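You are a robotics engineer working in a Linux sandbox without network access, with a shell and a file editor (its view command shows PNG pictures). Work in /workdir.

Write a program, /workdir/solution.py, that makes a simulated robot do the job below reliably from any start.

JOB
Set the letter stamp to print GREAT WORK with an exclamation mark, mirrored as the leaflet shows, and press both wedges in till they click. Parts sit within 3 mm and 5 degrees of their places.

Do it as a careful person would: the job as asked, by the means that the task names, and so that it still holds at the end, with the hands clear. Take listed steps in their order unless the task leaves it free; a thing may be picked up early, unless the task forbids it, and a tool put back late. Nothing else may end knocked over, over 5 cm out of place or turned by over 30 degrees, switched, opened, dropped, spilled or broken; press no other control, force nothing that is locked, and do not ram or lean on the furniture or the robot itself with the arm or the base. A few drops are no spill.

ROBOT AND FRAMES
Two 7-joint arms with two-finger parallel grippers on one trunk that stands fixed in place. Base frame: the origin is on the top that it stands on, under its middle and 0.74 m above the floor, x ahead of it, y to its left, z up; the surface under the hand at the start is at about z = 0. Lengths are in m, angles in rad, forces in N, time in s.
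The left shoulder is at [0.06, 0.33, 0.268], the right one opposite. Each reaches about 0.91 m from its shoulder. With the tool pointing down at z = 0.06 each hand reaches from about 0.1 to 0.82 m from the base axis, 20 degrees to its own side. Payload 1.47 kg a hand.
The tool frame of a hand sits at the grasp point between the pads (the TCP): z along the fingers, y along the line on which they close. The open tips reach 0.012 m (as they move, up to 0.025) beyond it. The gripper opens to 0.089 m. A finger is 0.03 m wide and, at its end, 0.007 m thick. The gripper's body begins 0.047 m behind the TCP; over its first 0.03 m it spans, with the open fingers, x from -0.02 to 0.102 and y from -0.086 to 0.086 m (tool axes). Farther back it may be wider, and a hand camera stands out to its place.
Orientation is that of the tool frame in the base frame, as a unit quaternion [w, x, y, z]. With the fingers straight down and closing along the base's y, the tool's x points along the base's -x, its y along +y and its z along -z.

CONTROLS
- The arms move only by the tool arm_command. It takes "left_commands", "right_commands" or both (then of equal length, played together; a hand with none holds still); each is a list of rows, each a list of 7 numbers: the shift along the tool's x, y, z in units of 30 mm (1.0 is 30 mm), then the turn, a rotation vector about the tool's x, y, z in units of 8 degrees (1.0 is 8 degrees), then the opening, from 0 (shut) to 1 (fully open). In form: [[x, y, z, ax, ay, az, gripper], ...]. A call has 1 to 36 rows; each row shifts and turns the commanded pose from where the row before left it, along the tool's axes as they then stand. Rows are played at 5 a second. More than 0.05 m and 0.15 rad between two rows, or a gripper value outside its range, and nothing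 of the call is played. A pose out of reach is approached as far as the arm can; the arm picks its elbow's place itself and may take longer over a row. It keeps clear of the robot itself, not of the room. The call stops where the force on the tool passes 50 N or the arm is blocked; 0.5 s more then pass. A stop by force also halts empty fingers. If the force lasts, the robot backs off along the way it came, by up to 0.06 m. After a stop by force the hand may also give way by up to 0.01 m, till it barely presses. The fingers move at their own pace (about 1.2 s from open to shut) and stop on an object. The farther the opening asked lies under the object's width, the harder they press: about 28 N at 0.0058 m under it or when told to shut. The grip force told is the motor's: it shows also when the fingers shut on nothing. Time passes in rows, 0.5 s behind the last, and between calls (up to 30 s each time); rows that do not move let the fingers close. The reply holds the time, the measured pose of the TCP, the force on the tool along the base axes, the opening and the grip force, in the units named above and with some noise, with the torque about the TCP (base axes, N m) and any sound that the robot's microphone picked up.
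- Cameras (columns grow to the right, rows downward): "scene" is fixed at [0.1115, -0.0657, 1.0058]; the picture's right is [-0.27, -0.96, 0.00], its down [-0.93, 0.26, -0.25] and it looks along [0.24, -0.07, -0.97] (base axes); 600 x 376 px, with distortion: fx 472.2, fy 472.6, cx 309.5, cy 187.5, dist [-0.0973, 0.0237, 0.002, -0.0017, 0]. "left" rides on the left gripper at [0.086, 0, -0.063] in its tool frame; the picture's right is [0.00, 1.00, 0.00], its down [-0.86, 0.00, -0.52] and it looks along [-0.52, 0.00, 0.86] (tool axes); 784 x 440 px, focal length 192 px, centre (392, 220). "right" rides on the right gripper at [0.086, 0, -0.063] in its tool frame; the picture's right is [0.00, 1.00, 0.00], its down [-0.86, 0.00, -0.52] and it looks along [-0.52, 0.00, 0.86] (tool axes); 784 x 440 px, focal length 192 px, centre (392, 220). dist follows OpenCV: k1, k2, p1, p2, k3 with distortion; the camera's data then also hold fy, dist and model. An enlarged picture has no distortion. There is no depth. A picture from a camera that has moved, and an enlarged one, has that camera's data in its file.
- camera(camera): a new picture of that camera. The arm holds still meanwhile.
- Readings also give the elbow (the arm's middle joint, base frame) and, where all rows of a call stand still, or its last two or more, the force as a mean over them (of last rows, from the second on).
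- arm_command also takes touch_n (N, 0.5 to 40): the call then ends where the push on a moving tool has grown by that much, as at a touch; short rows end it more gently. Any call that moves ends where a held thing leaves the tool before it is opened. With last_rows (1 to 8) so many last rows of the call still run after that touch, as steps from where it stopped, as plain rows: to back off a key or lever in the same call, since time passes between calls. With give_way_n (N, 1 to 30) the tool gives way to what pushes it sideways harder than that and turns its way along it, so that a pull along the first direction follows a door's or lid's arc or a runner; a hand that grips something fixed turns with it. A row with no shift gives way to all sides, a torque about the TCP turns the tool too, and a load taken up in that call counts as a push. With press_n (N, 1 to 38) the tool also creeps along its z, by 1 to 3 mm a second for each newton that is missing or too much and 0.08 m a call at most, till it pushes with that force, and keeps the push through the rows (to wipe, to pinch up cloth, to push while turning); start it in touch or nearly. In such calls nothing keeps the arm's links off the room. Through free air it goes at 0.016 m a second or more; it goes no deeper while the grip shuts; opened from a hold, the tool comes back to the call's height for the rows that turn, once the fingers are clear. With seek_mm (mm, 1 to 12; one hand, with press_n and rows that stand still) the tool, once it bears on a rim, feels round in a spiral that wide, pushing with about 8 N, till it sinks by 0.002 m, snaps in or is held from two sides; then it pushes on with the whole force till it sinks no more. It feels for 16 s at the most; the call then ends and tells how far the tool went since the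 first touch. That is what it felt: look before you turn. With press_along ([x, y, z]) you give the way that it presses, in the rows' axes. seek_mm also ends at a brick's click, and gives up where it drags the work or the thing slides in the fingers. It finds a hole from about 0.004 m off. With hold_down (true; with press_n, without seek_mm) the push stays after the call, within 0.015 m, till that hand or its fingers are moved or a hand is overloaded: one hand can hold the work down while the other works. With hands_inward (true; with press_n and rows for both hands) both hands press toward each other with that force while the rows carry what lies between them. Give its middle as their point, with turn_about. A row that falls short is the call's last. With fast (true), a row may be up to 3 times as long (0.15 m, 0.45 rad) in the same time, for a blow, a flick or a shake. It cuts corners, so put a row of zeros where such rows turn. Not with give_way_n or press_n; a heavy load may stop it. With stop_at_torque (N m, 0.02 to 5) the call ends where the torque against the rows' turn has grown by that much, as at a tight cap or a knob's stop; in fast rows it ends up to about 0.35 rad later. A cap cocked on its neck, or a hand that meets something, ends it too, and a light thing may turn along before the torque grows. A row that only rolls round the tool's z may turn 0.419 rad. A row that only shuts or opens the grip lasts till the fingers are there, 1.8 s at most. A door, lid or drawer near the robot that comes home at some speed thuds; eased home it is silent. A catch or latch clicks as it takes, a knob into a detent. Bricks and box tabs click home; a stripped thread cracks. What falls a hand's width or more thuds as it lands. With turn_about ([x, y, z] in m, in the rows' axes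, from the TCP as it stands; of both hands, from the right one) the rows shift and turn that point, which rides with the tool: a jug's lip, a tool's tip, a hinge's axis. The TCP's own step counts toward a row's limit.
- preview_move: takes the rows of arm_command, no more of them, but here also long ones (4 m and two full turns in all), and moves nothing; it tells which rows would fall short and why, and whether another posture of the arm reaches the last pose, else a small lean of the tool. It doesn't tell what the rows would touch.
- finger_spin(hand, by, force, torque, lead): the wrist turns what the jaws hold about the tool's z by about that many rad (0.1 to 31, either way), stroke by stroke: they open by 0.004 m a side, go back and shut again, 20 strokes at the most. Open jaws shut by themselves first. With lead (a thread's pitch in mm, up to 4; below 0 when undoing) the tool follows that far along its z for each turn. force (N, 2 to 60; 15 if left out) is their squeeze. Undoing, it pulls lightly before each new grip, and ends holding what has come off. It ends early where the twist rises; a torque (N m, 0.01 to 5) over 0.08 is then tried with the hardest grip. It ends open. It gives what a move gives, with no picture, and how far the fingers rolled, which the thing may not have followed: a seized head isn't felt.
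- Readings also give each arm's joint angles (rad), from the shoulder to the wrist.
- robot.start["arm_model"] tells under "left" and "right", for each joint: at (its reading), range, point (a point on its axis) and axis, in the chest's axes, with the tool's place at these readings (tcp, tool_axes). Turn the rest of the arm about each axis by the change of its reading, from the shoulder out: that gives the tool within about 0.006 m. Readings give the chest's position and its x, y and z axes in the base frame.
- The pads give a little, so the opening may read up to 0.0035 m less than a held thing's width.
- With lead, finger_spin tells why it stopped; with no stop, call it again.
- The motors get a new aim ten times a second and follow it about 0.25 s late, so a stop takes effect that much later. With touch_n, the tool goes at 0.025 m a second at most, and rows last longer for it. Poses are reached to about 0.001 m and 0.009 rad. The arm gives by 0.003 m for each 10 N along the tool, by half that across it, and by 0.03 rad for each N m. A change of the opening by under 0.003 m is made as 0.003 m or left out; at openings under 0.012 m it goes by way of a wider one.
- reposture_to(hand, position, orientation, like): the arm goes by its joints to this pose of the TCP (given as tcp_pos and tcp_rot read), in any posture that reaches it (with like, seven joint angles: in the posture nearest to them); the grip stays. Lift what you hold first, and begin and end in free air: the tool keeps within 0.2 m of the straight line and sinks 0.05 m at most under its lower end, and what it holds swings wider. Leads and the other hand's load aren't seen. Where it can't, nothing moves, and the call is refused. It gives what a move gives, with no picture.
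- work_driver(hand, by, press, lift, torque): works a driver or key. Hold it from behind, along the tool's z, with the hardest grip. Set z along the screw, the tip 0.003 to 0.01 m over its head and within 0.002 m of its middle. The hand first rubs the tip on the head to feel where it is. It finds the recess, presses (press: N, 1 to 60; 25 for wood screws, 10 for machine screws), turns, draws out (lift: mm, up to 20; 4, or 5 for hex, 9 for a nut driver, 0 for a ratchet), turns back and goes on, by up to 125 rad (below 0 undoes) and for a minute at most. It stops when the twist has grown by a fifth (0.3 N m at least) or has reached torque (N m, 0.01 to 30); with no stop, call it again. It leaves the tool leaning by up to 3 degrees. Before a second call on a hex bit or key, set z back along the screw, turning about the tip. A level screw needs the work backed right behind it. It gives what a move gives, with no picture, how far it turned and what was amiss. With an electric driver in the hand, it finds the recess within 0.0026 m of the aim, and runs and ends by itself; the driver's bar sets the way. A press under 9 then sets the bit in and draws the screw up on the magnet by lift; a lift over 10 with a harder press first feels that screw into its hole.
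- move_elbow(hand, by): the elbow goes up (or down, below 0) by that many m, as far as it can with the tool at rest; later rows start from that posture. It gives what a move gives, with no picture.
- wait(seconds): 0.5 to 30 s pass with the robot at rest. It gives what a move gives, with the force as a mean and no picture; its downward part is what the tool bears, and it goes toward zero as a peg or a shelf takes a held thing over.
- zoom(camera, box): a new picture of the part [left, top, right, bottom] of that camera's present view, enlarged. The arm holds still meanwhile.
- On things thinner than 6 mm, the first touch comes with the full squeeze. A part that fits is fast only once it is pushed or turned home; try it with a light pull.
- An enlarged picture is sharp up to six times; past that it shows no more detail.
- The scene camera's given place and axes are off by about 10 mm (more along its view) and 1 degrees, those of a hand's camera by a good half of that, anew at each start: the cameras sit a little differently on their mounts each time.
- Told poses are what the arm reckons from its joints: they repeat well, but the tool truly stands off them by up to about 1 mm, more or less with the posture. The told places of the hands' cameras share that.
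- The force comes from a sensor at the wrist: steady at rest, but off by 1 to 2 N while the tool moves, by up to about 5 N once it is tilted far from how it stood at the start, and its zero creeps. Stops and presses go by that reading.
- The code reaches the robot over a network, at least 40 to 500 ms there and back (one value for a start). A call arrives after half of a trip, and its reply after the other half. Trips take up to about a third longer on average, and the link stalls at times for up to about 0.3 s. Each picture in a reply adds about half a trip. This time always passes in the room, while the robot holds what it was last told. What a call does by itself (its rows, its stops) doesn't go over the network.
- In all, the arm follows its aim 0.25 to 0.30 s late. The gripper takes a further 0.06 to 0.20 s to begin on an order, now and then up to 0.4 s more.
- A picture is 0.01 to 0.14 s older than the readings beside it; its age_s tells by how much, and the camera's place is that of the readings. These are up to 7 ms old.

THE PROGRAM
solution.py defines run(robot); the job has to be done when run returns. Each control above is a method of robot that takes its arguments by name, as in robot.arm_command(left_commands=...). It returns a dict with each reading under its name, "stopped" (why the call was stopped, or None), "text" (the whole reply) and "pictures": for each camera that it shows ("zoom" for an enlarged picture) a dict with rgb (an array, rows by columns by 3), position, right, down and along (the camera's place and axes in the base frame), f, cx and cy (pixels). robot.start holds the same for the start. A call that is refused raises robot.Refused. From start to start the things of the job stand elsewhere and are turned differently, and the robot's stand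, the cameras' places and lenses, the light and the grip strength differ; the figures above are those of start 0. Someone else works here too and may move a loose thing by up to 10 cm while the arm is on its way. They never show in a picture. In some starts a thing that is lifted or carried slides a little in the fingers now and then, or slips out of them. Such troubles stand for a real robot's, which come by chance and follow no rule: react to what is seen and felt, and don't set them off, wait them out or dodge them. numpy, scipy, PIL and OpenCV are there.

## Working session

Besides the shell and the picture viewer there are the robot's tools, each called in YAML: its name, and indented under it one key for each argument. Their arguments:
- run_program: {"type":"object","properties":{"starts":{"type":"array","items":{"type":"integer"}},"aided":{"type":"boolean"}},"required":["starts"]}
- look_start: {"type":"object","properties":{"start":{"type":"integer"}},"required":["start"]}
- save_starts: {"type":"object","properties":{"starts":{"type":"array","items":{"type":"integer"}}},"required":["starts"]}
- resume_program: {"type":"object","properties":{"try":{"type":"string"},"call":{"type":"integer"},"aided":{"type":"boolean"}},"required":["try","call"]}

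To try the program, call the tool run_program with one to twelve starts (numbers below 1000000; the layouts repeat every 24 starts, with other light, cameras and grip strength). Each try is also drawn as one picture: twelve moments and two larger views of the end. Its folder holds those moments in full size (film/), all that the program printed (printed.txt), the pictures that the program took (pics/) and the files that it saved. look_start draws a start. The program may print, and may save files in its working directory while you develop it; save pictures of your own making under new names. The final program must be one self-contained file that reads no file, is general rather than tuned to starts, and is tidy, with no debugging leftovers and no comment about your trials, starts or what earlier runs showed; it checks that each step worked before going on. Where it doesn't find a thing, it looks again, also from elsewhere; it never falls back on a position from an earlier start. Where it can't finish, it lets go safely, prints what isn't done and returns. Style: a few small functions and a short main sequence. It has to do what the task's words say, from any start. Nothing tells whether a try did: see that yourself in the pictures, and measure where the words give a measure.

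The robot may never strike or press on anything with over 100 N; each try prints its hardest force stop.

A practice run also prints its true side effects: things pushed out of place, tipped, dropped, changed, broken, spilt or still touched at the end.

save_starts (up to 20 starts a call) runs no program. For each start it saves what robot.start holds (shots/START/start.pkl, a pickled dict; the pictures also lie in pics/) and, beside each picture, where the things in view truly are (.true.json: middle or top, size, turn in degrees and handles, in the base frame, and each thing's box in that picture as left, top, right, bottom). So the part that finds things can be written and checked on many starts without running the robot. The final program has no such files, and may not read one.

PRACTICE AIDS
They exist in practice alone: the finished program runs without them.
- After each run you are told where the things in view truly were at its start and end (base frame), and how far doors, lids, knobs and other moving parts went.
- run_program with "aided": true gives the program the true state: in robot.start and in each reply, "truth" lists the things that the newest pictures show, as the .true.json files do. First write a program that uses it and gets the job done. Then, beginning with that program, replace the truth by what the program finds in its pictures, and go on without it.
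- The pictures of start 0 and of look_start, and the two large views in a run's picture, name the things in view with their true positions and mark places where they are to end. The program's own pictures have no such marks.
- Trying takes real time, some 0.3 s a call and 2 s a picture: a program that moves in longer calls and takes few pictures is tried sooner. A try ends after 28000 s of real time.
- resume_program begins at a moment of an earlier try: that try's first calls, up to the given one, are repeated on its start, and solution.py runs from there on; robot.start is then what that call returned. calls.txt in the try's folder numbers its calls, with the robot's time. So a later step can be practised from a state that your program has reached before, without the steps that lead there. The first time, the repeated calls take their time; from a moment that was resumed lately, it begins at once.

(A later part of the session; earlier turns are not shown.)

```bash
cd /workdir && ls && wc -l src/*.py && cat mk.sh && cat src/a_geometry.py src/b_kit.py src/c_arm.py
```

```text
build.sh
dat.py
ed.py
glyph0.pkl
glyph1.pkl
he0.npy
kin.py
lg.sh
lib0.py
m0.txt
mk.sh
mock.py
mont.py
mounts.pkl
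off.py
ov.py
pics
r21_0.pkl
r21_1.pkl
recdata.py
runs
shots
solution.py
src
start0
t1.py
t10.py
t11.py
t12.py
t13.py
t14.py
t15.py
t16.py
t17.py
t2.py
t20.py
t21.py
t22.py
t23.py
t24.py
t3.py
t4.py
t5.py
t6.py
t7.py
t8.py
t9.py
truth.py
v
vis0.py
  118 src/a_geometry.py
  155 src/b_kit.py
  147 src/c_arm.py
  197 src/d_vision.py
  148 src/e_parts.py
  134 src/f_plan.py
  152 src/g_bench.py
  304 src/h_handle.py
   42 src/x_collect.py
   77 src/x_debug.py
 1474 total
#!/bin/bash
cd /workdir; ./build.sh src/[a-h]_*.py "$@"
"""Set the letter stamp to GREAT WORK! and lock both lines with their wedges.

The right hand does the job with its own camera; the left one is parked.  Lengths are in mm and
angles in degrees.  A pose is a 4x4 matrix in the base frame.  A stop is a pose of the tool written
as (x, y, z, yaw, pitch): yaw is the heading of the camera's side, a positive pitch lowers that side.
"""
from collections import Counter, namedtuple
from functools import lru_cache
from itertools import islice, product
from operator import itemgetter

import cv2
import numpy as np
from numpy.linalg import inv
from scipy import ndimage
from scipy.spatial.transform import Rotation

SHOULDER = np.array([60, -330, 268])


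class Trouble(Exception):
    """A step did not work."""


class FrameMoved(Trouble):
    """The frame has to be found anew."""


# ---------------------------------------------------------------------------------------- geometry

def pose(x=0, y=0, z=0, yaw=0, pitch=0, roll=0):
    """The pose with this place and these angles; arrays give an array of poses."""
    values = np.stack(np.broadcast_arrays(x, y, z, yaw, pitch, roll), -1).astype(float)
    flat = values.reshape(-1, 6)
    out = np.tile(np.eye(4), (len(flat), 1, 1))
    out[:, :3, :3] = Rotation.from_euler('ZYX', flat[:, 3:], degrees=True).as_matrix()
    out[:, :3, 3] = flat[:, :3]
    return out.reshape(values.shape[:-1] + (4, 4))


def compose(rotation, place):
    out = np.eye(4)
    out[:3, :3], out[:3, 3] = rotation.as_matrix(), place
    return out


def apply(matrix, points):
    return np.asarray(points, float) @ np.swapaxes(matrix[..., :3, :3], -1, -2) + matrix[..., None, :3, 3]


def place_of(matrix):
    return matrix[..., :3, 3]


def yaw_of(matrix):
    return np.degrees(np.arctan2(matrix[..., 1, 0], matrix[..., 0, 0]))


def apart(first, second):
    """The distance and the angle between two poses."""
    step = inv(first) @ second
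    return np.linalg.norm(place_of(step)), np.degrees(Rotation.from_matrix(step[:3, :3]).magnitude())


def flat_distance(first, second):
    return np.linalg.norm(first[..., :2] - second[..., :2], axis=-1)


def wrap(angle, period=360):
    return (angle + period / 2) % period - period / 2


def tool_pose(stops):
    return pose(*np.moveaxis(np.asarray(stops, float), -1, 0), roll=180)


def bearing(place):
    x, y = np.moveaxis(np.asarray(place)[..., :2] - SHOULDER[:2], -1, 0)
    return np.degrees(np.arctan2(y, x))


def stop_of(tool):
    """The stop of a tool pose; the yaw is written so that the wrist never turns through its end stop."""
    ahead = bearing(place_of(tool))
    angles = np.stack([ahead + wrap(yaw_of(tool) - ahead), -np.degrees(np.arcsin(tool[..., 2, 0]))], -1)
    return np.concatenate([place_of(tool), angles], -1)


def swung(stop, place):
    """The stop taken to another place, with the wrist left as it is."""
    return np.array([*place, stop[3] + bearing(place) - bearing(stop), stop[4]])


def raised(stop, by):
    return stop + np.array([0, 0, by, 0, 0])


def steps_along(stops, shift, turn):
    """Fill in between the stops (of one route or of many) so that no step is longer than given."""
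    stops = np.asarray(stops, float)
    legs = [stops[..., :1, :]]
    for k in range(stops.shape[-2] - 1):
        start, way = stops[..., k:k + 1, :], np.diff(stops[..., k:k + 2, :], axis=-2)
        count = int(np.ceil(max(np.linalg.norm(way[..., :3], axis=-1).max() / shift,
                                np.linalg.norm(way[..., 3:], axis=-1).max() / turn, 1e-9)))
        legs.append(start + way * np.arange(1, count + 1)[:, None] / count)
    return np.concatenate(legs, -2)


def clearance(centres, radii, boxes):
    """How far the balls (..., n, 3) stay from the boxes, each given as (pose, half size, padding)."""
    least = np.full(centres.shape[:-2], np.inf)
    for where, half, padding in boxes:
        outside = np.maximum(np.abs((centres - place_of(where)) @ where[:3, :3]) - half, 0)
        gaps = np.sqrt(np.einsum('...i,...i', outside, outside)) - radii - padding
        least = np.minimum(least, gaps.min(-1))
    return least


# ----------------------------------------------------------------------------------------- the kit
# The x of the frame and of each part runs along the lines of type, y toward the letters' heads.

POCKET, NOTCH = np.array([125.9, 66.4]), 17
FLOOR, RIM, BAR_TOP, TYPE_TOP = 12, 22.1, 26, 39  # heights in the frame
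RELIEF = 2                                        # how far a letter stands out of its block
LINES = ('GREAT', 'WORK!')
WIDTHS = {'G': 24, 'R': 21, 'E': 19, 'A': 24, 'T': 21, 'W': 28, 'O': 23, 'K': 22, '!': 15, 'wedge': 14}
SIZES = {**{kind: (width - 0.6, 23.4, 25) for kind, width in WIDTHS.items()},
         'wedge': (13.4, 23.4, 23.4), 'bar': (138.6, 15.5, 13.8), 'frame': (153.2, 89.9, RIM)}
SYMMETRIC = ('O', 'bar', 'wedge')                 # these look and work the same after half a turn
GLYPHS = {                                        # outlines as seen on the blocks; holes run clockwise
    'G': ['-3.3 9.2 -6.4 7.8 -7.8 6.3 -8.6 4.5 -5 3.6 -3.5 5.4 -2 6.2 .8 6.3 2.7 5.6 4.1 4.4 4.9 2.4 5.1 -1.7 '
          '4.1 -4.3 3.2 -5.4 1 -6.5 -1.6 -6.5 -3.9 -5.9 -5.2 -5 -5.2 -2.3 -1 -2.3 -1 .5 -8.9 .5 -8.9 -6.4 -5.9 -8.4 '
          '-2.1 -9.4 2.3 -9.3 4.2 -8.7 6.2 -7.4 7.5 -6.1 8.4 -3.9 8.9 -1.3 8.9 2.3 7.6 5.8 5.6 7.8 3.2 9 .8 9.4'],
    'R': ['-6.2 7.7 -7.3 5.4 -7.4 2 -5.9 -.3 -3.5 -1.7 -8.4 -9.4 -4.1 -9.4 .2 -2.3 4.5 -2.3 4.5 -9.4 8.4 -9.4 '
          '8.4 9.4 -2.1 9.4 -4.2 8.9', '-3.6 4.3 -2.9 5.7 -1.3 6.4 4.5 6.4 4.5 .8 -1.1 .8 -2.6 1.3 -3.6 2.9'],
    'E': ['-6.8 9.4 -6.8 6.4 3.6 6.4 3.6 1.8 -6 1.8 -6 -1.4 3.6 -1.4 3.6 -6.2 -7.4 -6.2 -7.4 -9.4 7.4 -9.4 7.4 9.4'],
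    'A': ['-2.4 9.4 -9.2 -9.4 -5.2 -9.4 -3.5 -4.6 3.5 -4.6 5.2 -9.4 9.2 -9.4 2.4 9.4', '0 6.1 2.6 -1.7 -2.6 -1.7'],
    'T': ['-8 9.4 -8 6.2 -1.9 6.2 -1.9 -9.4 1.9 -9.4 1.9 6.2 8 6.2 8 9.4'],
    'W': ['11.8 9.4 8.1 9.4 5.2 -4.9 2 9.4 -2 9.4 -5.2 -4.9 -8.1 9.4 -11.8 9.4 -7.4 -9.4 -3 -9.4 0 5 3 -9.4 7.4 -9.4'],
    'O': ['1.5 9.4 -1.5 9.4 -4.1 8.7 -6.2 7.5 -7.2 6.5 -8.6 4.1 -9.2 1.5 -9.2 -1.5 -8.4 -4.4 -7.3 -6.3 -5.3 -8.1 '
          '-1.6 -9.4 1.6 -9.4 5.3 -8.1 7.3 -6.3 8.4 -4.4 9.2 -1.5 9.2 1.5 8.6 4.1 7.2 6.5 6.2 7.5 4.1 8.7',
          '1.2 6.4 2.9 5.7 4.3 4.2 5.2 1.6 5.2 -1.4 4.5 -3.9 3.5 -5.3 1.4 -6.3 -1.4 -6.3 -3.5 -5.3 -4.5 -3.9 '
          '-5.2 -1.4 -5.2 1.6 -4.3 4.2 -2.9 5.7 -1.2 6.4'],
    'K': ['-8.3 9.4 -.3 1.4 -8.8 -9.4 -4.2 -9.4 2.5 -.8 4.7 -2.5 4.7 -9.4 8.8 -9.4 8.8 9.4 4.7 9.4 4.7 1.2 -3.5 9.4'],
    '!': ['-1.9 -5.8 -1.9 -9.4 1.9 -9.4 1.9 -5.8', '-1.9 9.4 -1.6 -3.8 1.6 -3.8 1.9 9.4'],
}
GLYPHS = {kind: [np.array(text.split(), float).reshape(-1, 2) for text in texts] for kind, texts in GLYPHS.items()}
SHEET = pose(roll=60)                             # the leaflet's sheet, from the middle of its foot
DRAWINGS = [(0, 48, 1), (134, 44, 1), (-133, 214, 1), (-108, 28, 0.4), (-119, 114, 0.5), (-10, 130, 0.5),
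            (148, 128, 0.5), (1, 214, 0.5), (120, 203, 0.5)]              # middle on the sheet, darkness
CUBE = np.array(list(product((-1, 1), repeat=3)), float)
UPRIGHT = [pose()]
TOPPLED = [pose(pitch=90), pose(pitch=-90), pose(roll=90), pose(roll=-90), pose(roll=180)]
WEDGE_RESTS = [pose(), pose(pitch=90), pose(roll=90), pose(roll=180)]
FRAME_BODY = [((0, 0, -5), (76.6, 45, 6)), *(((0, y, 0), (76.6, 5.9, 11)) for y in (-39.1, 39.1)),
              *(((x, 0, 0), (6.9, 45, 11)) for x in (-69.8, 69.8))]       # floor and walls: middle, half size
HANDLES = [((x, 0, 0), (17, 12, 11)) for x in (-93, 93)]


def profile(kind):
    """A part's side view (x, z) about its middle; the wedge tapers toward its foot."""
    x, _, z = np.array(SIZES[kind]) / 2
    half = [(x - 2.5, -z), (x, 7 - z), (x, z)] if kind == 'wedge' else [(x, -z), (x, z)]
    return np.array(half + [(-u, v) for u, v in half[::-1]])


def sides(outline):
    """The sides of a closed outline: start, end and outward direction."""
    ends = np.roll(outline, -1, 0)
    along = (ends - outline) / np.linalg.norm(ends - outline, axis=1, keepdims=True)
    return zip(outline, ends, along[:, ::-1] * (1, -1))


@lru_cache
def edges_of(kind, lettered):
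    """A part's edges: start, end, and two directions, from either of which the edge can be seen."""
    _, y, z = np.array(SIZES[kind]) / 2
    faces, edges = list(sides(profile(kind))), []
    for (a, b, out), (_, _, after) in zip(faces, faces[1:] + faces[:1]):
        edges += [[(a[0], s * y, a[1]), (b[0], s * y, b[1]), (out[0], 0, out[1]), (0, s, 0)] for s in (-1, 1)]
        edges.append([(b[0], -y, b[1]), (b[0], y, b[1]), (out[0], 0, out[1]), (after[0], 0, after[1])])
    for outline in GLYPHS.get(kind, []) if lettered else []:
        for a, b, out in sides(outline):
            edges += [[(*a, level), (*b, level), (*s * out, 0), (*s * out, 0)] for s, level in ((1, z), (-1, z + RELIEF))]
    for u, v in product(*POCKET[:, None] / 2 * (-1, 1)) if kind == 'frame' else []:
        edges += [[(u, v, z), (*end, z), (0, 0, 1), (0, 0, 1)] for end in ((0, v), (u, np.sign(v) * NOTCH / 2))]
    return np.array(edges)


class Thing:
    """The frame, or a loose part, with the pose of its middle."""

    def __init__(self, kind, where):
        self.kind, self.pose = kind, where
        self.size = np.array(SIZES[kind], float)

    @property
    def place(self):
        return place_of(self.pose)

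    @property
    def upright(self):
        return self.stance((0, 0, 1)) == 1

    def stance(self, up):
        """1 if it is upright with this direction up; the less, the more quarter turns it takes to get it so."""
        x, _, z = np.round(up @ self.pose[:3, :3])
        return min(abs(z) + abs(x) / 2, 1) if self.kind == 'bar' else z

    def moved(self, by):
        return Thing(self.kind, by @ self.pose)

    def turned_like(self, other):
        """The same thing, with its axes turned half round if that changes nothing and suits the other pose."""
        flip = self.kind in SYMMETRIC and np.trace(self.pose[:3, :2].T @ other[:3, :2]) < 0
        return Thing(self.kind, self.pose @ pose(yaw=180 * flip))

    def settled(self):
        """The same thing at rest on the table, on the side that it has most nearly down."""
        up = self.pose[:3, np.abs(self.pose[2, :3]).argmax()]
        level, _ = Rotation.align_vectors([(0, 0, np.sign(up[2]))], [up])
        return resting(self.kind, *self.place[:2], compose(level * Rotation.from_matrix(self.pose[:3, :3]), 0))

    def corners(self):
        return apply(self.pose, [(x, s * self.size[1] / 2, z) for x, z in profile(self.kind) for s in (-1, 1)])

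    def box(self, padding=0):
        """The box around it, a raised letter included."""
        relief = RELIEF * (self.kind in GLYPHS)
        return self.pose @ pose(z=relief / 2), (self.size + (0, 0, relief)) / 2, padding

    def boxes(self, pieces, padding):
        return [(self.pose @ pose(*middle), np.array(half), padding) for middle, half in pieces]

    def squared(self):
        """The same thing, given in the tool's axes, as the closing fingers centre and turn it."""
        across = self.pose[:3, np.abs(self.pose[1, :3]).argmax()]
        turn, _ = Rotation.align_vectors([(0, np.sign(across[1]), 0)], [across])
        return Thing(self.kind, compose(turn * Rotation.from_matrix(self.pose[:3, :3]), self.place * (1, 0, 1)))


class Stray(Thing):
    """A part that lies askew or on something else.  Its pose is rough; it reaches up to top."""

    def __init__(self, kind, where, top):
        super().__init__(kind, where)
        self.top = top


def resting(kind, x, y, turn):
    """A thing turned this way that lies on the table at x, y."""
    thing = Thing(kind, pose(x, y) @ turn)
    thing.pose[2, 3] = RELIEF * (kind in GLYPHS and turn[2, 2] < -0.9) - thing.corners()[:, 2].min()
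    return thing


def leaflet_box(leaflet, padding):
    return leaflet @ SHEET @ pose(0, 150, -100), np.array([210, 150, 100]), padding


def assembly():
    """The parts in the leaflet's order, each at its place in the frame's axes."""
    def seated(kind, x, y):
        return Thing(kind, pose(x, y, FLOOR + (SIZES[kind][2] - RIM) / 2))

    letters, wedges = [], []
    for line, y in zip(LINES, (20.6, -20.6)):
        kinds = [*line, 'wedge']
        room = np.array([WIDTHS[kind] + 0.4 for kind in kinds])
        *blocks, wedge = map(seated, kinds, room.sum() / 2 - np.cumsum(room) + room / 2, [y] * len(kinds))
        letters, wedges = letters + blocks, wedges + [wedge]
    return [seated('bar', 0, 0), *letters, *wedges]

# ----------------------------------------------------------------------------------------- the arm

TIPS = 24.9                       # how far the nearly shut fingertips reach beyond the TCP
FINGER = 30                       # a finger's width
FULL_OPENING = 88.8
FAST, CARRY, SLOW, CREEP = 220, 110, 25, 6        # mm/s


def hand_balls(opening):
    """Balls (x, y, z, radius) that fill the fingers, their links, the gripper and its camera."""
    tips = TIPS - 13 * (opening / FULL_OPENING) ** 3
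    balls = [(x, side * (opening / 2 + 3.5), tips - back, 4)
             for side in (-1, 1) for x in (-11, -4, 4, 11) for back in (4, 13, 23, 34)]
    for side in (-1, 1):
        balls += [(0, side * (opening / 2 + 13), -26, 17), (0, side * (opening / 2 + 21), -48, 21),
                  (18, side * 28, -90, 24), (-18, side * 28, -90, 24)]
    balls += [(0, 0, -125, 52), (0, 0, -175, 48), (0, 0, -225, 48), (50, 0, -90, 20), (84, 0, -68, 23)]
    return np.array(balls, float)


class Chain:
    """The right arm's kinematics, worked out for many postures at once."""

    def __init__(self, start):
        model, chest = start['arm_model']['right'], np.array(start['chest position'])
        self.zero = np.array(model['at'])
        self.low, self.high = np.array(model['range']).T
        self.points = 1000 * (model['point'] + chest)
        self.axes = model['axis'] / np.linalg.norm(model['axis'], axis=1, keepdims=True)
        self.cross = np.cross(np.eye(3), self.axes[:, None])
        self.tool = compose(Rotation.from_matrix(np.transpose(model['tool_axes'])), 1000 * (model['tcp'] + chest))

    def forward(self, joints):
        """The tool's poses, and the points and directions of the joints' axes."""
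        link, points, axes = np.tile(np.eye(4), (len(joints), 1, 1)), [], []
        for point, axis, cross, angle in zip(self.points, self.axes, self.cross, (joints - self.zero).T):
            points.append(link[:, :3, :3] @ point + place_of(link))
            axes.append(link[:, :3, :3] @ axis)
            sin, cos = np.sin(angle)[:, None, None], np.cos(angle)[:, None, None]
            link[:, :3, :3] = link[:, :3, :3] @ (np.eye(3) + sin * cross + (1 - cos) * cross @ cross)
            link[:, :3, 3] = points[-1] - link[:, :3, :3] @ point
        return link @ self.tool, np.stack(points, 1), np.stack(axes, 1)

    def solve(self, joints, goals, rounds):
        """Change the joints as little as takes the tool to its goals; also tells where that worked."""
        for _ in range(rounds):
            tools, points, axes = self.forward(joints)
            turns = Rotation.from_matrix(goals[:, :3, :3] @ tools[:, :3, :3].transpose(0, 2, 1)).as_rotvec()
            error = np.concatenate([place_of(goals - tools) / 1000, 0.3 * turns], 1)
            slopes = np.concatenate([np.cross(axes, place_of(tools)[:, None] - points) / 1000, 0.3 * axes], 2)
            normal = slopes.transpose(0, 2, 1) @ slopes + 1e-4 * np.eye(6)
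            step = (slopes @ np.linalg.solve(normal, error[..., None]))[..., 0]
            joints = joints + step / np.maximum(1, np.abs(step).max(1, keepdims=True) / 0.4)
        within = ((joints > self.low + 0.05) & (joints < self.high - 0.05)).all(1)
        return joints, within & (np.linalg.norm(error, axis=1) < 2e-3)

    def postures(self, stops):
        """The plain elbow-up posture at each of these stops, and where there is one."""
        stops = np.asarray(stops)
        seeds = np.tile([0, -0.4, 0, 2.3, 0, 1.2, 0], (len(stops), 1))
        seeds[:, 0], seeds[:, 6] = np.radians([bearing(stops), bearing(stops) - stops[:, 3]])
        return self.solve(seeds, tool_pose(stops), 12)

    def follow(self, joints, tools):
        """Which paths (routes, steps, 4, 4) the arm can follow, and where its forearm passes."""
        able, forearms = np.ones(len(joints), bool), []
        for goals in tools.swapaxes(0, 1):
            joints, reached = self.solve(joints, goals, 3)
            able &= reached
            _, points, axes = self.forward(joints)
            forearms.append(points[:, 4:5] - axes[:, 4:5] * np.array([0, 100, 200, 300])[:, None])
        return able, np.concatenate(forearms, 1)


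def read_tool(reply, hand='right'):
    w, x, y, z = reply[hand + '_tcp_rot']
    return compose(Rotation.from_quat([x, y, z, w]), 1000 * np.array(reply[hand + '_tcp_pos']))


def rows_through(tools, opening):
    steps = inv(tools[:-1]) @ tools[1:]
    turns = Rotation.from_matrix(steps[:, :3, :3]).as_rotvec(degrees=True)
    return np.c_[place_of(steps) / 30, turns / 8, np.full(len(steps), opening / FULL_OPENING)].tolist()


def reposture(robot, hand, stop, like):
    x, y, z, w = Rotation.from_matrix(tool_pose(stop)[:3, :3]).as_quat()
    try:
        return robot.reposture_to(hand=hand, position=[v / 1000 for v in stop[:3]], orientation=[w, x, y, z],
                                  like=list(like))
    except robot.Refused:
        return None


def park_left_arm(robot):
    """Straight up, then out to its own side."""
    tool = read_tool(robot.start, 'left')
    lift = np.linspace(0, max(450 - tool[2, 3], 1), 12)
    robot.arm_command(left_commands=rows_through(pose(z=lift) @ tool, FULL_OPENING))
    reposture(robot, 'left', (330, 650, 450, 0, 0), (-0.7, 0, 0, 1.5, 0, 1.6, -0.7))


class Arm:
    """The right arm.  It keeps the commanded stop (aim) beside the last readings."""

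    def __init__(self, robot):
        self.robot, self.chain, self.opening, self.clicks = robot, Chain(robot.start), FULL_OPENING, 0
        self.note(robot.start)
        self.aim = stop_of(self.tool)

    def note(self, reply):
        self.reply, self.tool, self.width = reply, read_tool(reply), 1000 * reply['right_width']
        self.joints = np.array(reply['right_joint angles'])
        self.clicks += any(sound in reply['text'].partition('heard')[2] for sound in ('snap', 'click'))

    def jump(self, stop):
        """Go by the joints to a stop high above the table; False if that can't be done."""
        (joints,), (able,) = self.chain.postures([stop])
        reply = able and reposture(self.robot, 'right', stop, joints)
        if reply:
            self.note(reply)
            self.aim = stop_of(self.tool) if reply['stopped'] else np.array(stop, float)
        return bool(reply) and not reply['stopped']

    def play(self, rows, **options):
        for first in range(0, len(rows), 36):
            self.note(self.robot.arm_command(right_commands=rows[first:first + 36], **options))
            if self.reply['stopped']:
                self.aim = stop_of(self.tool)
                return False
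        return True

    def move(self, *stops, speed=FAST, **options):
        """Go through the stops in straight lines; False if something stopped the arm."""
        path = steps_along([self.aim, *stops], speed / 5, 8)
        self.aim = path[-1]
        return len(path) == 1 or self.play(rows_through(tool_pose(path), self.opening), **options)

    def can_follow(self, route):
        rows = rows_through(tool_pose(steps_along([self.aim, *route], 150, 30)), self.opening)
        return not rows or 'fall short' not in self.robot.preview_move(right_commands=rows[:36])['text']

    def grip(self, opening):
        self.opening = opening
        return self.play([[0] * 6 + [opening / FULL_OPENING]] * 2)
```

```bash
cd /workdir && cat src/d_vision.py src/e_parts.py
```

```text
# ------------------------------------------------------------------------------------------ seeing

def told_pose(picture):
    axes = Rotation.from_matrix(np.transpose([picture['right'], picture['down'], picture['along']]))
    return compose(axes, 1000 * np.array(picture['position']))


class View:
    """A picture of the hand's camera, with the camera's pose and the hand in front of it."""

    def __init__(self, picture, mount, lens, opening):
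        self.told = told_pose(picture)
        self.camera, self.tool = self.told @ mount, self.told @ inv(lens)
        self.focal, self.centre = picture['f'], np.array([picture['cx'], picture['cy']]) - 0.5
        self.image = cv2.GaussianBlur(picture['rgb'].astype(np.float32), (0, 0), 0.8)
        self.hand = [(self.tool @ pose(*ball[:3]), ball[3], 0) for ball in hand_balls(opening)[:-5]]

    def project(self, points, camera=None):
        camera = self.camera if camera is None else camera
        local = (points - place_of(camera)) @ camera[:3, :3]
        return self.centre + self.focal * local[..., :2] / np.maximum(local[..., 2:], 5)

    def on_level(self, pixel, z):
        """The point at height z that shows at this pixel."""
        ray = self.camera[:3, :3] @ [*(pixel - self.centre) / self.focal, 1]
        return place_of(self.camera) + ray * (z - self.camera[2, 3]) / min(ray[2], -1e-3)

    def scale(self, point):
        """Pixels per mm at this point."""
        return self.focal / max((point - place_of(self.camera)) @ self.camera[:3, 2], 5)

    def clear_of(self, boxes):
        """A picture that is 1 where neither the hand nor one of the boxes shows."""
        mask = np.ones(self.image.shape[:2], np.float32)
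        for where, half, padding in [*self.hand, *boxes]:
            corners = self.project(apply(where, CUBE * (half + padding)))
            cv2.fillConvexPoly(mask, cv2.convexHull(corners.astype(np.int32)), 0)
        return mask


class Eye:
    """The right hand's camera.  lens is its told pose on the tool, mount the way that it truly sits off that."""

    def __init__(self, arm):
        picture = arm.robot.start['pictures']['right']
        self.arm, self.lens, self.mount, self.lenses = arm, inv(arm.tool) @ told_pose(picture), np.eye(4), []
        self.focal, self.size = picture['f'], np.array(picture['rgb'].shape[1::-1])

    def facing(self, target, yaw, pitch, distance):
        """The stop from which the camera looks at the target."""
        camera = tool_pose([0, 0, 0, yaw, pitch]) @ self.lens
        return stop_of(tool_pose([*target - distance * camera[:3, 2] - place_of(camera), yaw, pitch]))

    def enlarge(self, pixel, zoom):
        half = self.size / 2 / zoom
        pixel = np.clip(pixel, half + 0.01, self.size - half - 0.01)
        picture = self.arm.robot.zoom(camera='right', box=[*pixel - half, *pixel + half])['pictures']['zoom']
        self.lenses.append(inv(self.arm.tool) @ told_pose(picture))
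        lenses = np.array(self.lenses)
        self.lens = compose(Rotation.from_matrix(lenses[:, :3, :3]).mean(), np.median(place_of(lenses), 0))
        return View(picture, self.mount, self.lens, self.arm.width)

    def look(self, target, zoom):
        local = apply(inv(self.arm.tool @ self.lens @ self.mount), [target])[0]
        return self.enlarge(self.size / 2 + self.focal * local[:2] / max(local[2], 5), zoom)

    def overlook(self):
        """A wide picture of what lies in front of the fingers."""
        return self.enlarge(self.size * (0.5, 0.335), 5 / 3)


def sample(image, pixels, border=cv2.BORDER_CONSTANT):
    return cv2.remap(image, pixels.astype(np.float32), None, cv2.INTER_LINEAR, borderMode=border)


def find_oblong(views, kind, hidden, slack, lift=0):
    """Search the table for the four top edges of the frame or the bar; slack allows for unsure views."""
    length, width, height = SIZES[kind]
    cell, middle = 2, np.array([330, -180])
    grid = np.stack(np.meshgrid(*[np.arange(-560, 560, cell)] * 2), -1)
    level = np.dstack([grid + middle, np.full(grid.shape[:2], height + lift)])
    flats = []
    for view in views:
        pixels = view.project(level)
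        grey = np.maximum(sample(view.image, pixels).mean(2), (kind == 'bar') * np.median(view.image) / 2)
        shade = cv2.GaussianBlur(np.log(grey + 15), (0, 0), 0.6)
        seen = cv2.erode(sample(view.clear_of(hidden), pixels), np.ones((7, 7))) > 0.99
        flats.append(np.dstack([*np.clip(np.gradient(shade), -0.12, 0.12)[::-1] * seen, seen]).astype(np.float32))
    best = (-1, None)
    for yaw in np.arange(-180, 0, 2.0):
        turn = pose(yaw=yaw)[:2, :2]
        pixels = (grid @ turn.T + 560) / cell
        sums = np.zeros((4,) + grid.shape[:2], np.float32)
        for flat in flats:
            turned = sample(flat, pixels)
            for axis, span in enumerate([(1, int(width / cell) | 1), (int(length / cell) | 1, 1)]):
                slope = np.abs(cv2.blur(turned[..., :2] @ turn[:, axis].astype(np.float32), span))
                sums[axis] += cv2.dilate(slope, np.ones((slack, slack)))
                sums[axis + 2] += cv2.blur(turned[..., 2], span)
        ends, flanks = sums[:2] / (sums[2:] + 0.5)
        along, across = round(length / 2 / cell), round(width / 2 / cell)
        flanks = np.roll(flanks, across, 0) * np.roll(flanks, -across, 0)
        beyond = np.maximum(np.roll(flanks, 2 * along, 1), np.roll(flanks, -2 * along, 1))
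        score = np.maximum(flanks - beyond, 0) * np.sqrt(np.roll(ends, along, 1) * np.roll(ends, -along, 1))
        peak = np.unravel_index(score.argmax(), score.shape)
        if score[peak] > best[0]:
            best = score[peak], resting(kind, *turn @ grid[peak] + middle, pose(yaw=yaw))
    return best[1].moved(pose(z=lift)), best[0] ** (1 / 3)


def find_leaflet(views, near):
    """The pose of the leaflet's foot, from the pattern of its drawings, and how well that matches."""
    spots = np.stack(np.meshgrid(np.arange(-195, 200, 13), np.arange(10, 260, 13), [0]), -1).reshape(-1, 3)
    pattern = sum(dark * np.clip(np.min((45, 27) - np.abs(spots[:, :2] - (u, v)), 1) / 10, 0, 1)
                  for u, v, dark in DRAWINGS)
    match = 0
    for step, turn, count in ((12, 5, 12), (4, 2, 4), (1.5, 0.5, 4)):
        x, y, yaw = np.meshgrid(*[np.arange(-count, count + 1)] * 2, np.arange(-5, 6))
        poses = near @ pose(step * x.ravel(), step * y.ravel(), 0, turn * yaw.ravel())
        points, scores, weights = apply(poses @ SHEET, spots).astype(np.float32), 0, 0
        for view in views:
            shade = np.log(view.image.mean(2) + 15)
            shade = cv2.GaussianBlur(shade, (0, 0), 25) - cv2.GaussianBlur(shade, (0, 0), 2.5)
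            shade, seen = np.moveaxis(sample(np.dstack([shade, view.clear_of([])]), view.project(points)), -1, 0)
            count = seen.sum(1, keepdims=True) + 1
            a, b = (seen * (v - (seen * v).sum(1, keepdims=True) / count) for v in (shade, pattern))
            scores += count[:, 0] * (a * b).sum(1) / np.sqrt((a * a).sum(1) * (b * b).sum(1) + 1e-3)
            weights += count[:, 0]
        scores = scores / (weights + 100)
        near, match = poses[scores.argmax()], scores.max()
    return near, match


def edge_points(thing, view, outline_only=False):
    """Points on those edges of a thing that face the camera, and the edges' directions, in its own axes."""
    eye = apply(inv(thing.pose), [place_of(view.camera)])[0]
    points, directions, spacing = [], [], {'frame': 2.5, 'bar': 5}.get(thing.kind, 1.2)
    for start, end, *faces in edges_of(thing.kind, thing.upright):
        length = np.linalg.norm(end - start)
        if sum(face @ (eye - start) > 0 for face in faces) in ((1,) if outline_only else (1, 2)):
            count = max(round(length / spacing), 14 if thing.kind == 'bar' else 1)
            points += [start + (end - start) * (k + 1) / (count + 1) for k in range(count)]
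            directions += [(end - start) / length] * count
    return np.array(points), np.array(directions)


def match_edges(thing, view, mask, reach):
    """Look across the thing's edges, up to reach mm, for the edges in the picture."""
    points, directions = edge_points(thing, view, outline_only=reach > 3)
    pixels = view.project(apply(thing.pose, points))
    along = view.project(apply(thing.pose, points + directions)) - pixels
    along /= np.linalg.norm(along, axis=1, keepdims=True) + 1e-9
    across, span = along[:, ::-1] * (1, -1), max(round(reach * view.scale(thing.place)), 2)
    offsets = np.arange(-span - 2, span + 3)
    lines = pixels[:, None] + offsets[:, None] * across[:, None]
    strip = np.mean([sample(view.image, lines + k * along[:, None]) for k in (-2, 0, 2)], 0)
    slopes = np.linalg.norm(strip[:, 2:] - strip[:, :-2], axis=2)
    best = (slopes * np.exp(-0.5 * (offsets[1:-1] / span) ** 2))[:, 1:-1].argmax(1) + 1
    before, peak, after = (slopes[np.arange(len(best)), best + k] for k in (-1, 0, 1))
    shift = offsets[best + 1] + np.clip(0.5 * (after - before) / np.maximum(2 * peak - before - after, 1e-6), -1, 1)
    seen = sample(mask, lines).min(1) > 0.99
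    found = (peak >= np.maximum(before, after)) & (peak > 3.5)
    return points[seen], (pixels + shift[:, None] * across)[seen], across[seen], found[seen]


def fit(thing, views, spread, hidden=(), reaches=(2.5, 1.2, 0.7), axes=np.eye(4)):
    """Move the thing till its edges lie on those in the pictures; gives the share that then do.

    spread tells how far it may move: along and about the axes, as (x, y, z, yaw, pitch, roll).
    With twelve numbers, the camera's place on the hand is found with it.
    """
    spread = np.r_[spread, np.zeros(6)][:12]
    free, pivot = np.flatnonzero(spread), compose(Rotation.from_matrix(axes[:3, :3]), thing.place)
    local, cameras = inv(pivot) @ thing.pose, [view.camera for view in views]
    masks, change = [view.clear_of(hidden) for view in views], np.zeros(12)

    def misses(change):
        where, mount = pivot @ pose(*change[:6]) @ local, pose(*change[6:])
        return np.concatenate([((view.project(apply(where, points), camera @ mount) - pixels) * across).sum(1)
                               / view.scale(thing.place)
                               for view, camera, (points, pixels, across, _) in zip(views, cameras, matches)])

    for reach in reaches:
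        matches = [match_edges(thing, view, mask, reach) for view, mask in zip(views, masks)]
        found = np.concatenate([match[3] for match in matches])
        for _ in range(5):
            miss = misses(change)
            slopes = np.stack([misses(change + 0.01 * np.eye(12)[k]) - miss for k in free], 1) / 0.01
            weighted = slopes.T * found / reach ** 2 / (1 + (miss / (0.1 + reach / 6)) ** 2)
            change[free] -= np.linalg.solve(weighted @ slopes + np.diag(spread[free] ** -2.0),
                                            weighted @ miss + change[free] / spread[free] ** 2)
        thing.pose = pivot @ pose(*change[:6]) @ local
        for view, camera in zip(views, cameras):
            view.camera = camera @ pose(*change[6:])
    return (found & (np.abs(misses(change)) < 0.35)).sum() / (len(found) + 10)



ON_TABLE = (3, 3, 0, 6, 0, 0)
IN_HAND = (1.5, 0.4, 1, 0.7, 2, 0.5)
IN_FRAME = (2, 1, 0.7, 3, 2, 2)
ANYHOW = (5, 5, 5, 4, 4, 10)


def hues(view):
    """How much redder and how much bluer than the table the pixels are."""
    logs = np.log(cv2.GaussianBlur(view.image, (0, 0), 0.7) + 12)
    tint, green = logs - logs[..., 1:2], logs[..., 1]
    return np.moveaxis(tint - np.median(tint[green > np.percentile(green, 40)], 0), -1, 0)[::2]


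def tints(view):
    """How red, wooden and inky the pixels are."""
    red, blue = hues(view)
    wedge = np.clip((red - 0.3 * np.abs(blue) - 0.16) / 0.1, 0, 1)
    wood, ink = np.clip((red - blue - 0.08) / 0.16, 0, 1), np.clip((blue + red - 0.12) / 0.25, 0, 1)
    return np.dstack([wedge, wood * (1 - wedge), ink * (1 - wedge)])


def coloured_spots(view, hidden):
    """The places where something small and coloured shows, the plainest first."""
    colour = tints(view).sum(2) * view.clear_of(hidden)
    blobs = cv2.GaussianBlur(colour, (0, 0), 4.5) - cv2.GaussianBlur(colour, (0, 0), 13)
    peaks = np.argwhere((blobs > 0.08) & (blobs == cv2.dilate(blobs, np.ones((21, 21)))))
    return [view.on_level(peak[::-1], 15) for peak in sorted(peaks, key=lambda peak: -blobs[tuple(peak)])]


def painted(thing, view, corner, shrink, size):
    """The tints that a part would give in a shrunken square of the picture."""
    def pixels(points):
        return np.round(16 * (view.project(points) - corner) / shrink).astype(np.int32)

    picture = np.zeros((size, size, 3), np.uint8)
    colour = (255, 0, 0) if thing.kind == 'wedge' else (0, 255, 0)
    cv2.fillConvexPoly(picture, cv2.convexHull(pixels(thing.corners())), colour, shift=4)
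    if thing.kind in GLYPHS and (place_of(view.camera) - thing.place) @ thing.pose[:3, 2] > thing.size[2] / 2:
        for level in thing.size[2] / 2 + np.array([0, RELIEF]):
            outlines = [pixels(apply(thing.pose, np.insert(line, 2, level, 1))) for line in GLYPHS[thing.kind]]
            cv2.fillPoly(picture, outlines, (0, 0, 255), shift=4)
    return picture.astype(np.float32) / 255


class Patch:
    """The tints of a picture within reach of a place, against which parts are tried."""
    CELL, SIZE, WEIGHTS = 0.75, 72, np.float32([1, 0.7, 1.3])

    def __init__(self, view, near, reach):
        self.view, self.near, self.margin = view, near, round(reach / self.CELL)
        self.shrink = self.CELL * view.scale(near)
        self.corner = view.project(near) - self.shrink * self.SIZE / 2
        cells = np.stack(np.meshgrid(*[np.arange(-self.margin, self.SIZE + self.margin)] * 2), -1)
        colours = tints(view) * view.clear_of([])[..., None]
        self.seen = cv2.GaussianBlur(sample(colours, self.corner + self.shrink * cells), (0, 0), 0.7) * self.WEIGHTS

    def match(self, thing):
        """How well the part explains the tints, from 0 to 1, and the part shifted to where it does so best."""
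        picture = painted(thing, self.view, self.corner, self.shrink, self.SIZE)
        picture = cv2.GaussianBlur(picture, (0, 0), 0.7) * self.WEIGHTS
        norm = np.linalg.norm(picture) + 1e-6
        _, score, _, (u, v) = cv2.minMaxLoc(cv2.matchTemplate(self.seen, picture, cv2.TM_CCORR) / norm)
        around = self.seen[v:v + self.SIZE, u:u + self.SIZE][cv2.dilate(picture.sum(2), np.ones((11, 11))) > 0]
        pixel = self.view.project(thing.place) + self.shrink * (np.array([u, v]) - self.margin)
        shift = self.view.on_level(pixel, thing.place[2]) - thing.place
        return score / max(np.linalg.norm(around), norm / 3), thing.moved(pose(*shift))

    def likely(self, kinds, rests):
        """The parts that explain the tints best."""
        found = [max((self.match(resting(kind, *self.near[:2], pose(yaw=yaw) @ rest))
                      for yaw in range(quarter, quarter + 90, 9)), key=itemgetter(0))
                 for kind, rest, quarter in product(kinds, rests, range(0, 360, 90))]
        return [thing for score, thing in sorted(found, key=itemgetter(0))[-6:] if score > 0.85]


def recognise(views, near, kinds, rests, expected=None):
    """The part that lies on the table near a place, or None; where it is a close thing, the expected one."""
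    patches = [Patch(view, near, 18) for view in views]
    trials = [(0, thing) for patch in patches for thing in patch.likely(kinds, rests)]
    trials += [(0.015, patches[0].match(expected)[1])] if expected else []
    rated = [(0, None)]
    for bonus, thing in trials:
        support = fit(thing, views, ON_TABLE)
        score = np.mean([patch.match(thing)[0] for patch in patches])
        rated += [(score + support / 4 + bonus, thing)] * int(score > 0.75 and score + support / 2 > 1.08)
    return max(rated, key=itemgetter(0))[1]


def best_fit(thing, starts, views, spread, *options):
    """Fit the thing from each of several poses; gives the best result and its support."""
    things = [Thing(thing.kind, start) for start in starts]
    supports = [fit(trial, views, spread, *options) for trial in things]
    return things[np.argmax(supports)], max(supports)


def along_bar(bar, view, spread, axes=np.eye(4)):
    """Fit the bar from several places along its length, as the edges of an end are easily taken for each other."""
    return best_fit(bar, bar.pose @ pose(np.arange(-3, 4)), [view], spread, (), (1.2, 0.8, 0.6), axes)



def stray_middle(views, near, known):
    """The middle of a coloured thing near a place that the known boxes do not account for, or None."""
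    span = np.arange(-110, 110, 2)
    grid = np.stack(np.meshgrid(span + near[0], span + near[1], np.arange(1, 72, 2)), -1)
    rows, states = grid.reshape(len(span), -1, 3), []
    for view in views:
        red, blue = hues(view)
        state = np.where((red > 0.09) | (red + blue > 0.25), 1, -1).astype(np.float32) * view.clear_of(known)
        states.append(sample(state, view.project(rows)).reshape(grid.shape[:3]))
    votes = np.sum(np.greater(states, 0.5), 0) * np.all(np.greater(states, -0.5), 0)
    lumps, _ = ndimage.label(votes >= 2)
    sizes = np.bincount(lumps.ravel(), votes.ravel())[1:]
    sizes[sizes > 40000] = 0
    if sizes.max(initial=0) < 400:
        return None
    lump = lumps == sizes.argmax() + 1
    return np.average(grid[lump], 0, votes[lump] ** 2)


def fallen_block(views, near, kind, known):
    """A block or wedge that has fallen near a place: at rest on the table or as a stray.  None if there is none."""
    middle = stray_middle(views, near, known)
    if middle is None:
        return None
    rests = WEDGE_RESTS if kind == 'wedge' else UPRIGHT + TOPPLED
    part = middle[2] < 24 and recognise(views, middle, [kind], rests)
    return part or Stray(kind, resting(kind, *middle[:2], pose()).pose, middle[2] + 8)


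def fallen_bar(views, hidden):
    """The bar as a stray, with either end on the table, the frame or a block.  None if it isn't seen."""
    length, _, height = SIZES['bar']
    starts = []
    for view in views:
        bar, _ = find_oblong([view], 'bar', hidden, 3, FLOOR)
        ends = view.project(apply(bar.pose, [(x * length / 2, 0, height / 2) for x in (-1, 1)]))
        for lifts in product((0, FLOOR, RIM + 2), repeat=2):
            first, second = (view.on_level(end, lift + height) for end, lift in zip(ends, lifts))
            x, y, z = second - first
            top = pose(*(first + second) / 2, *np.degrees([np.arctan2(y, x), -np.arctan2(z, length)]))
            starts.append(top @ pose(z=-height / 2))
    bar, _ = best_fit(Thing('bar', starts[0]), starts, views, ANYHOW, hidden, (6, 4, 2.5, 1.5))
    starts = bar.pose @ pose(np.array([[-3], [0], [3]]), roll=np.array([0, 30, -30, 90])).reshape(-1, 4, 4)
    bar, support = best_fit(bar, starts, views, ANYHOW, hidden)
    return Stray('bar', bar.pose, bar.place[2] + height / 2) if support > 0.35 else None
```

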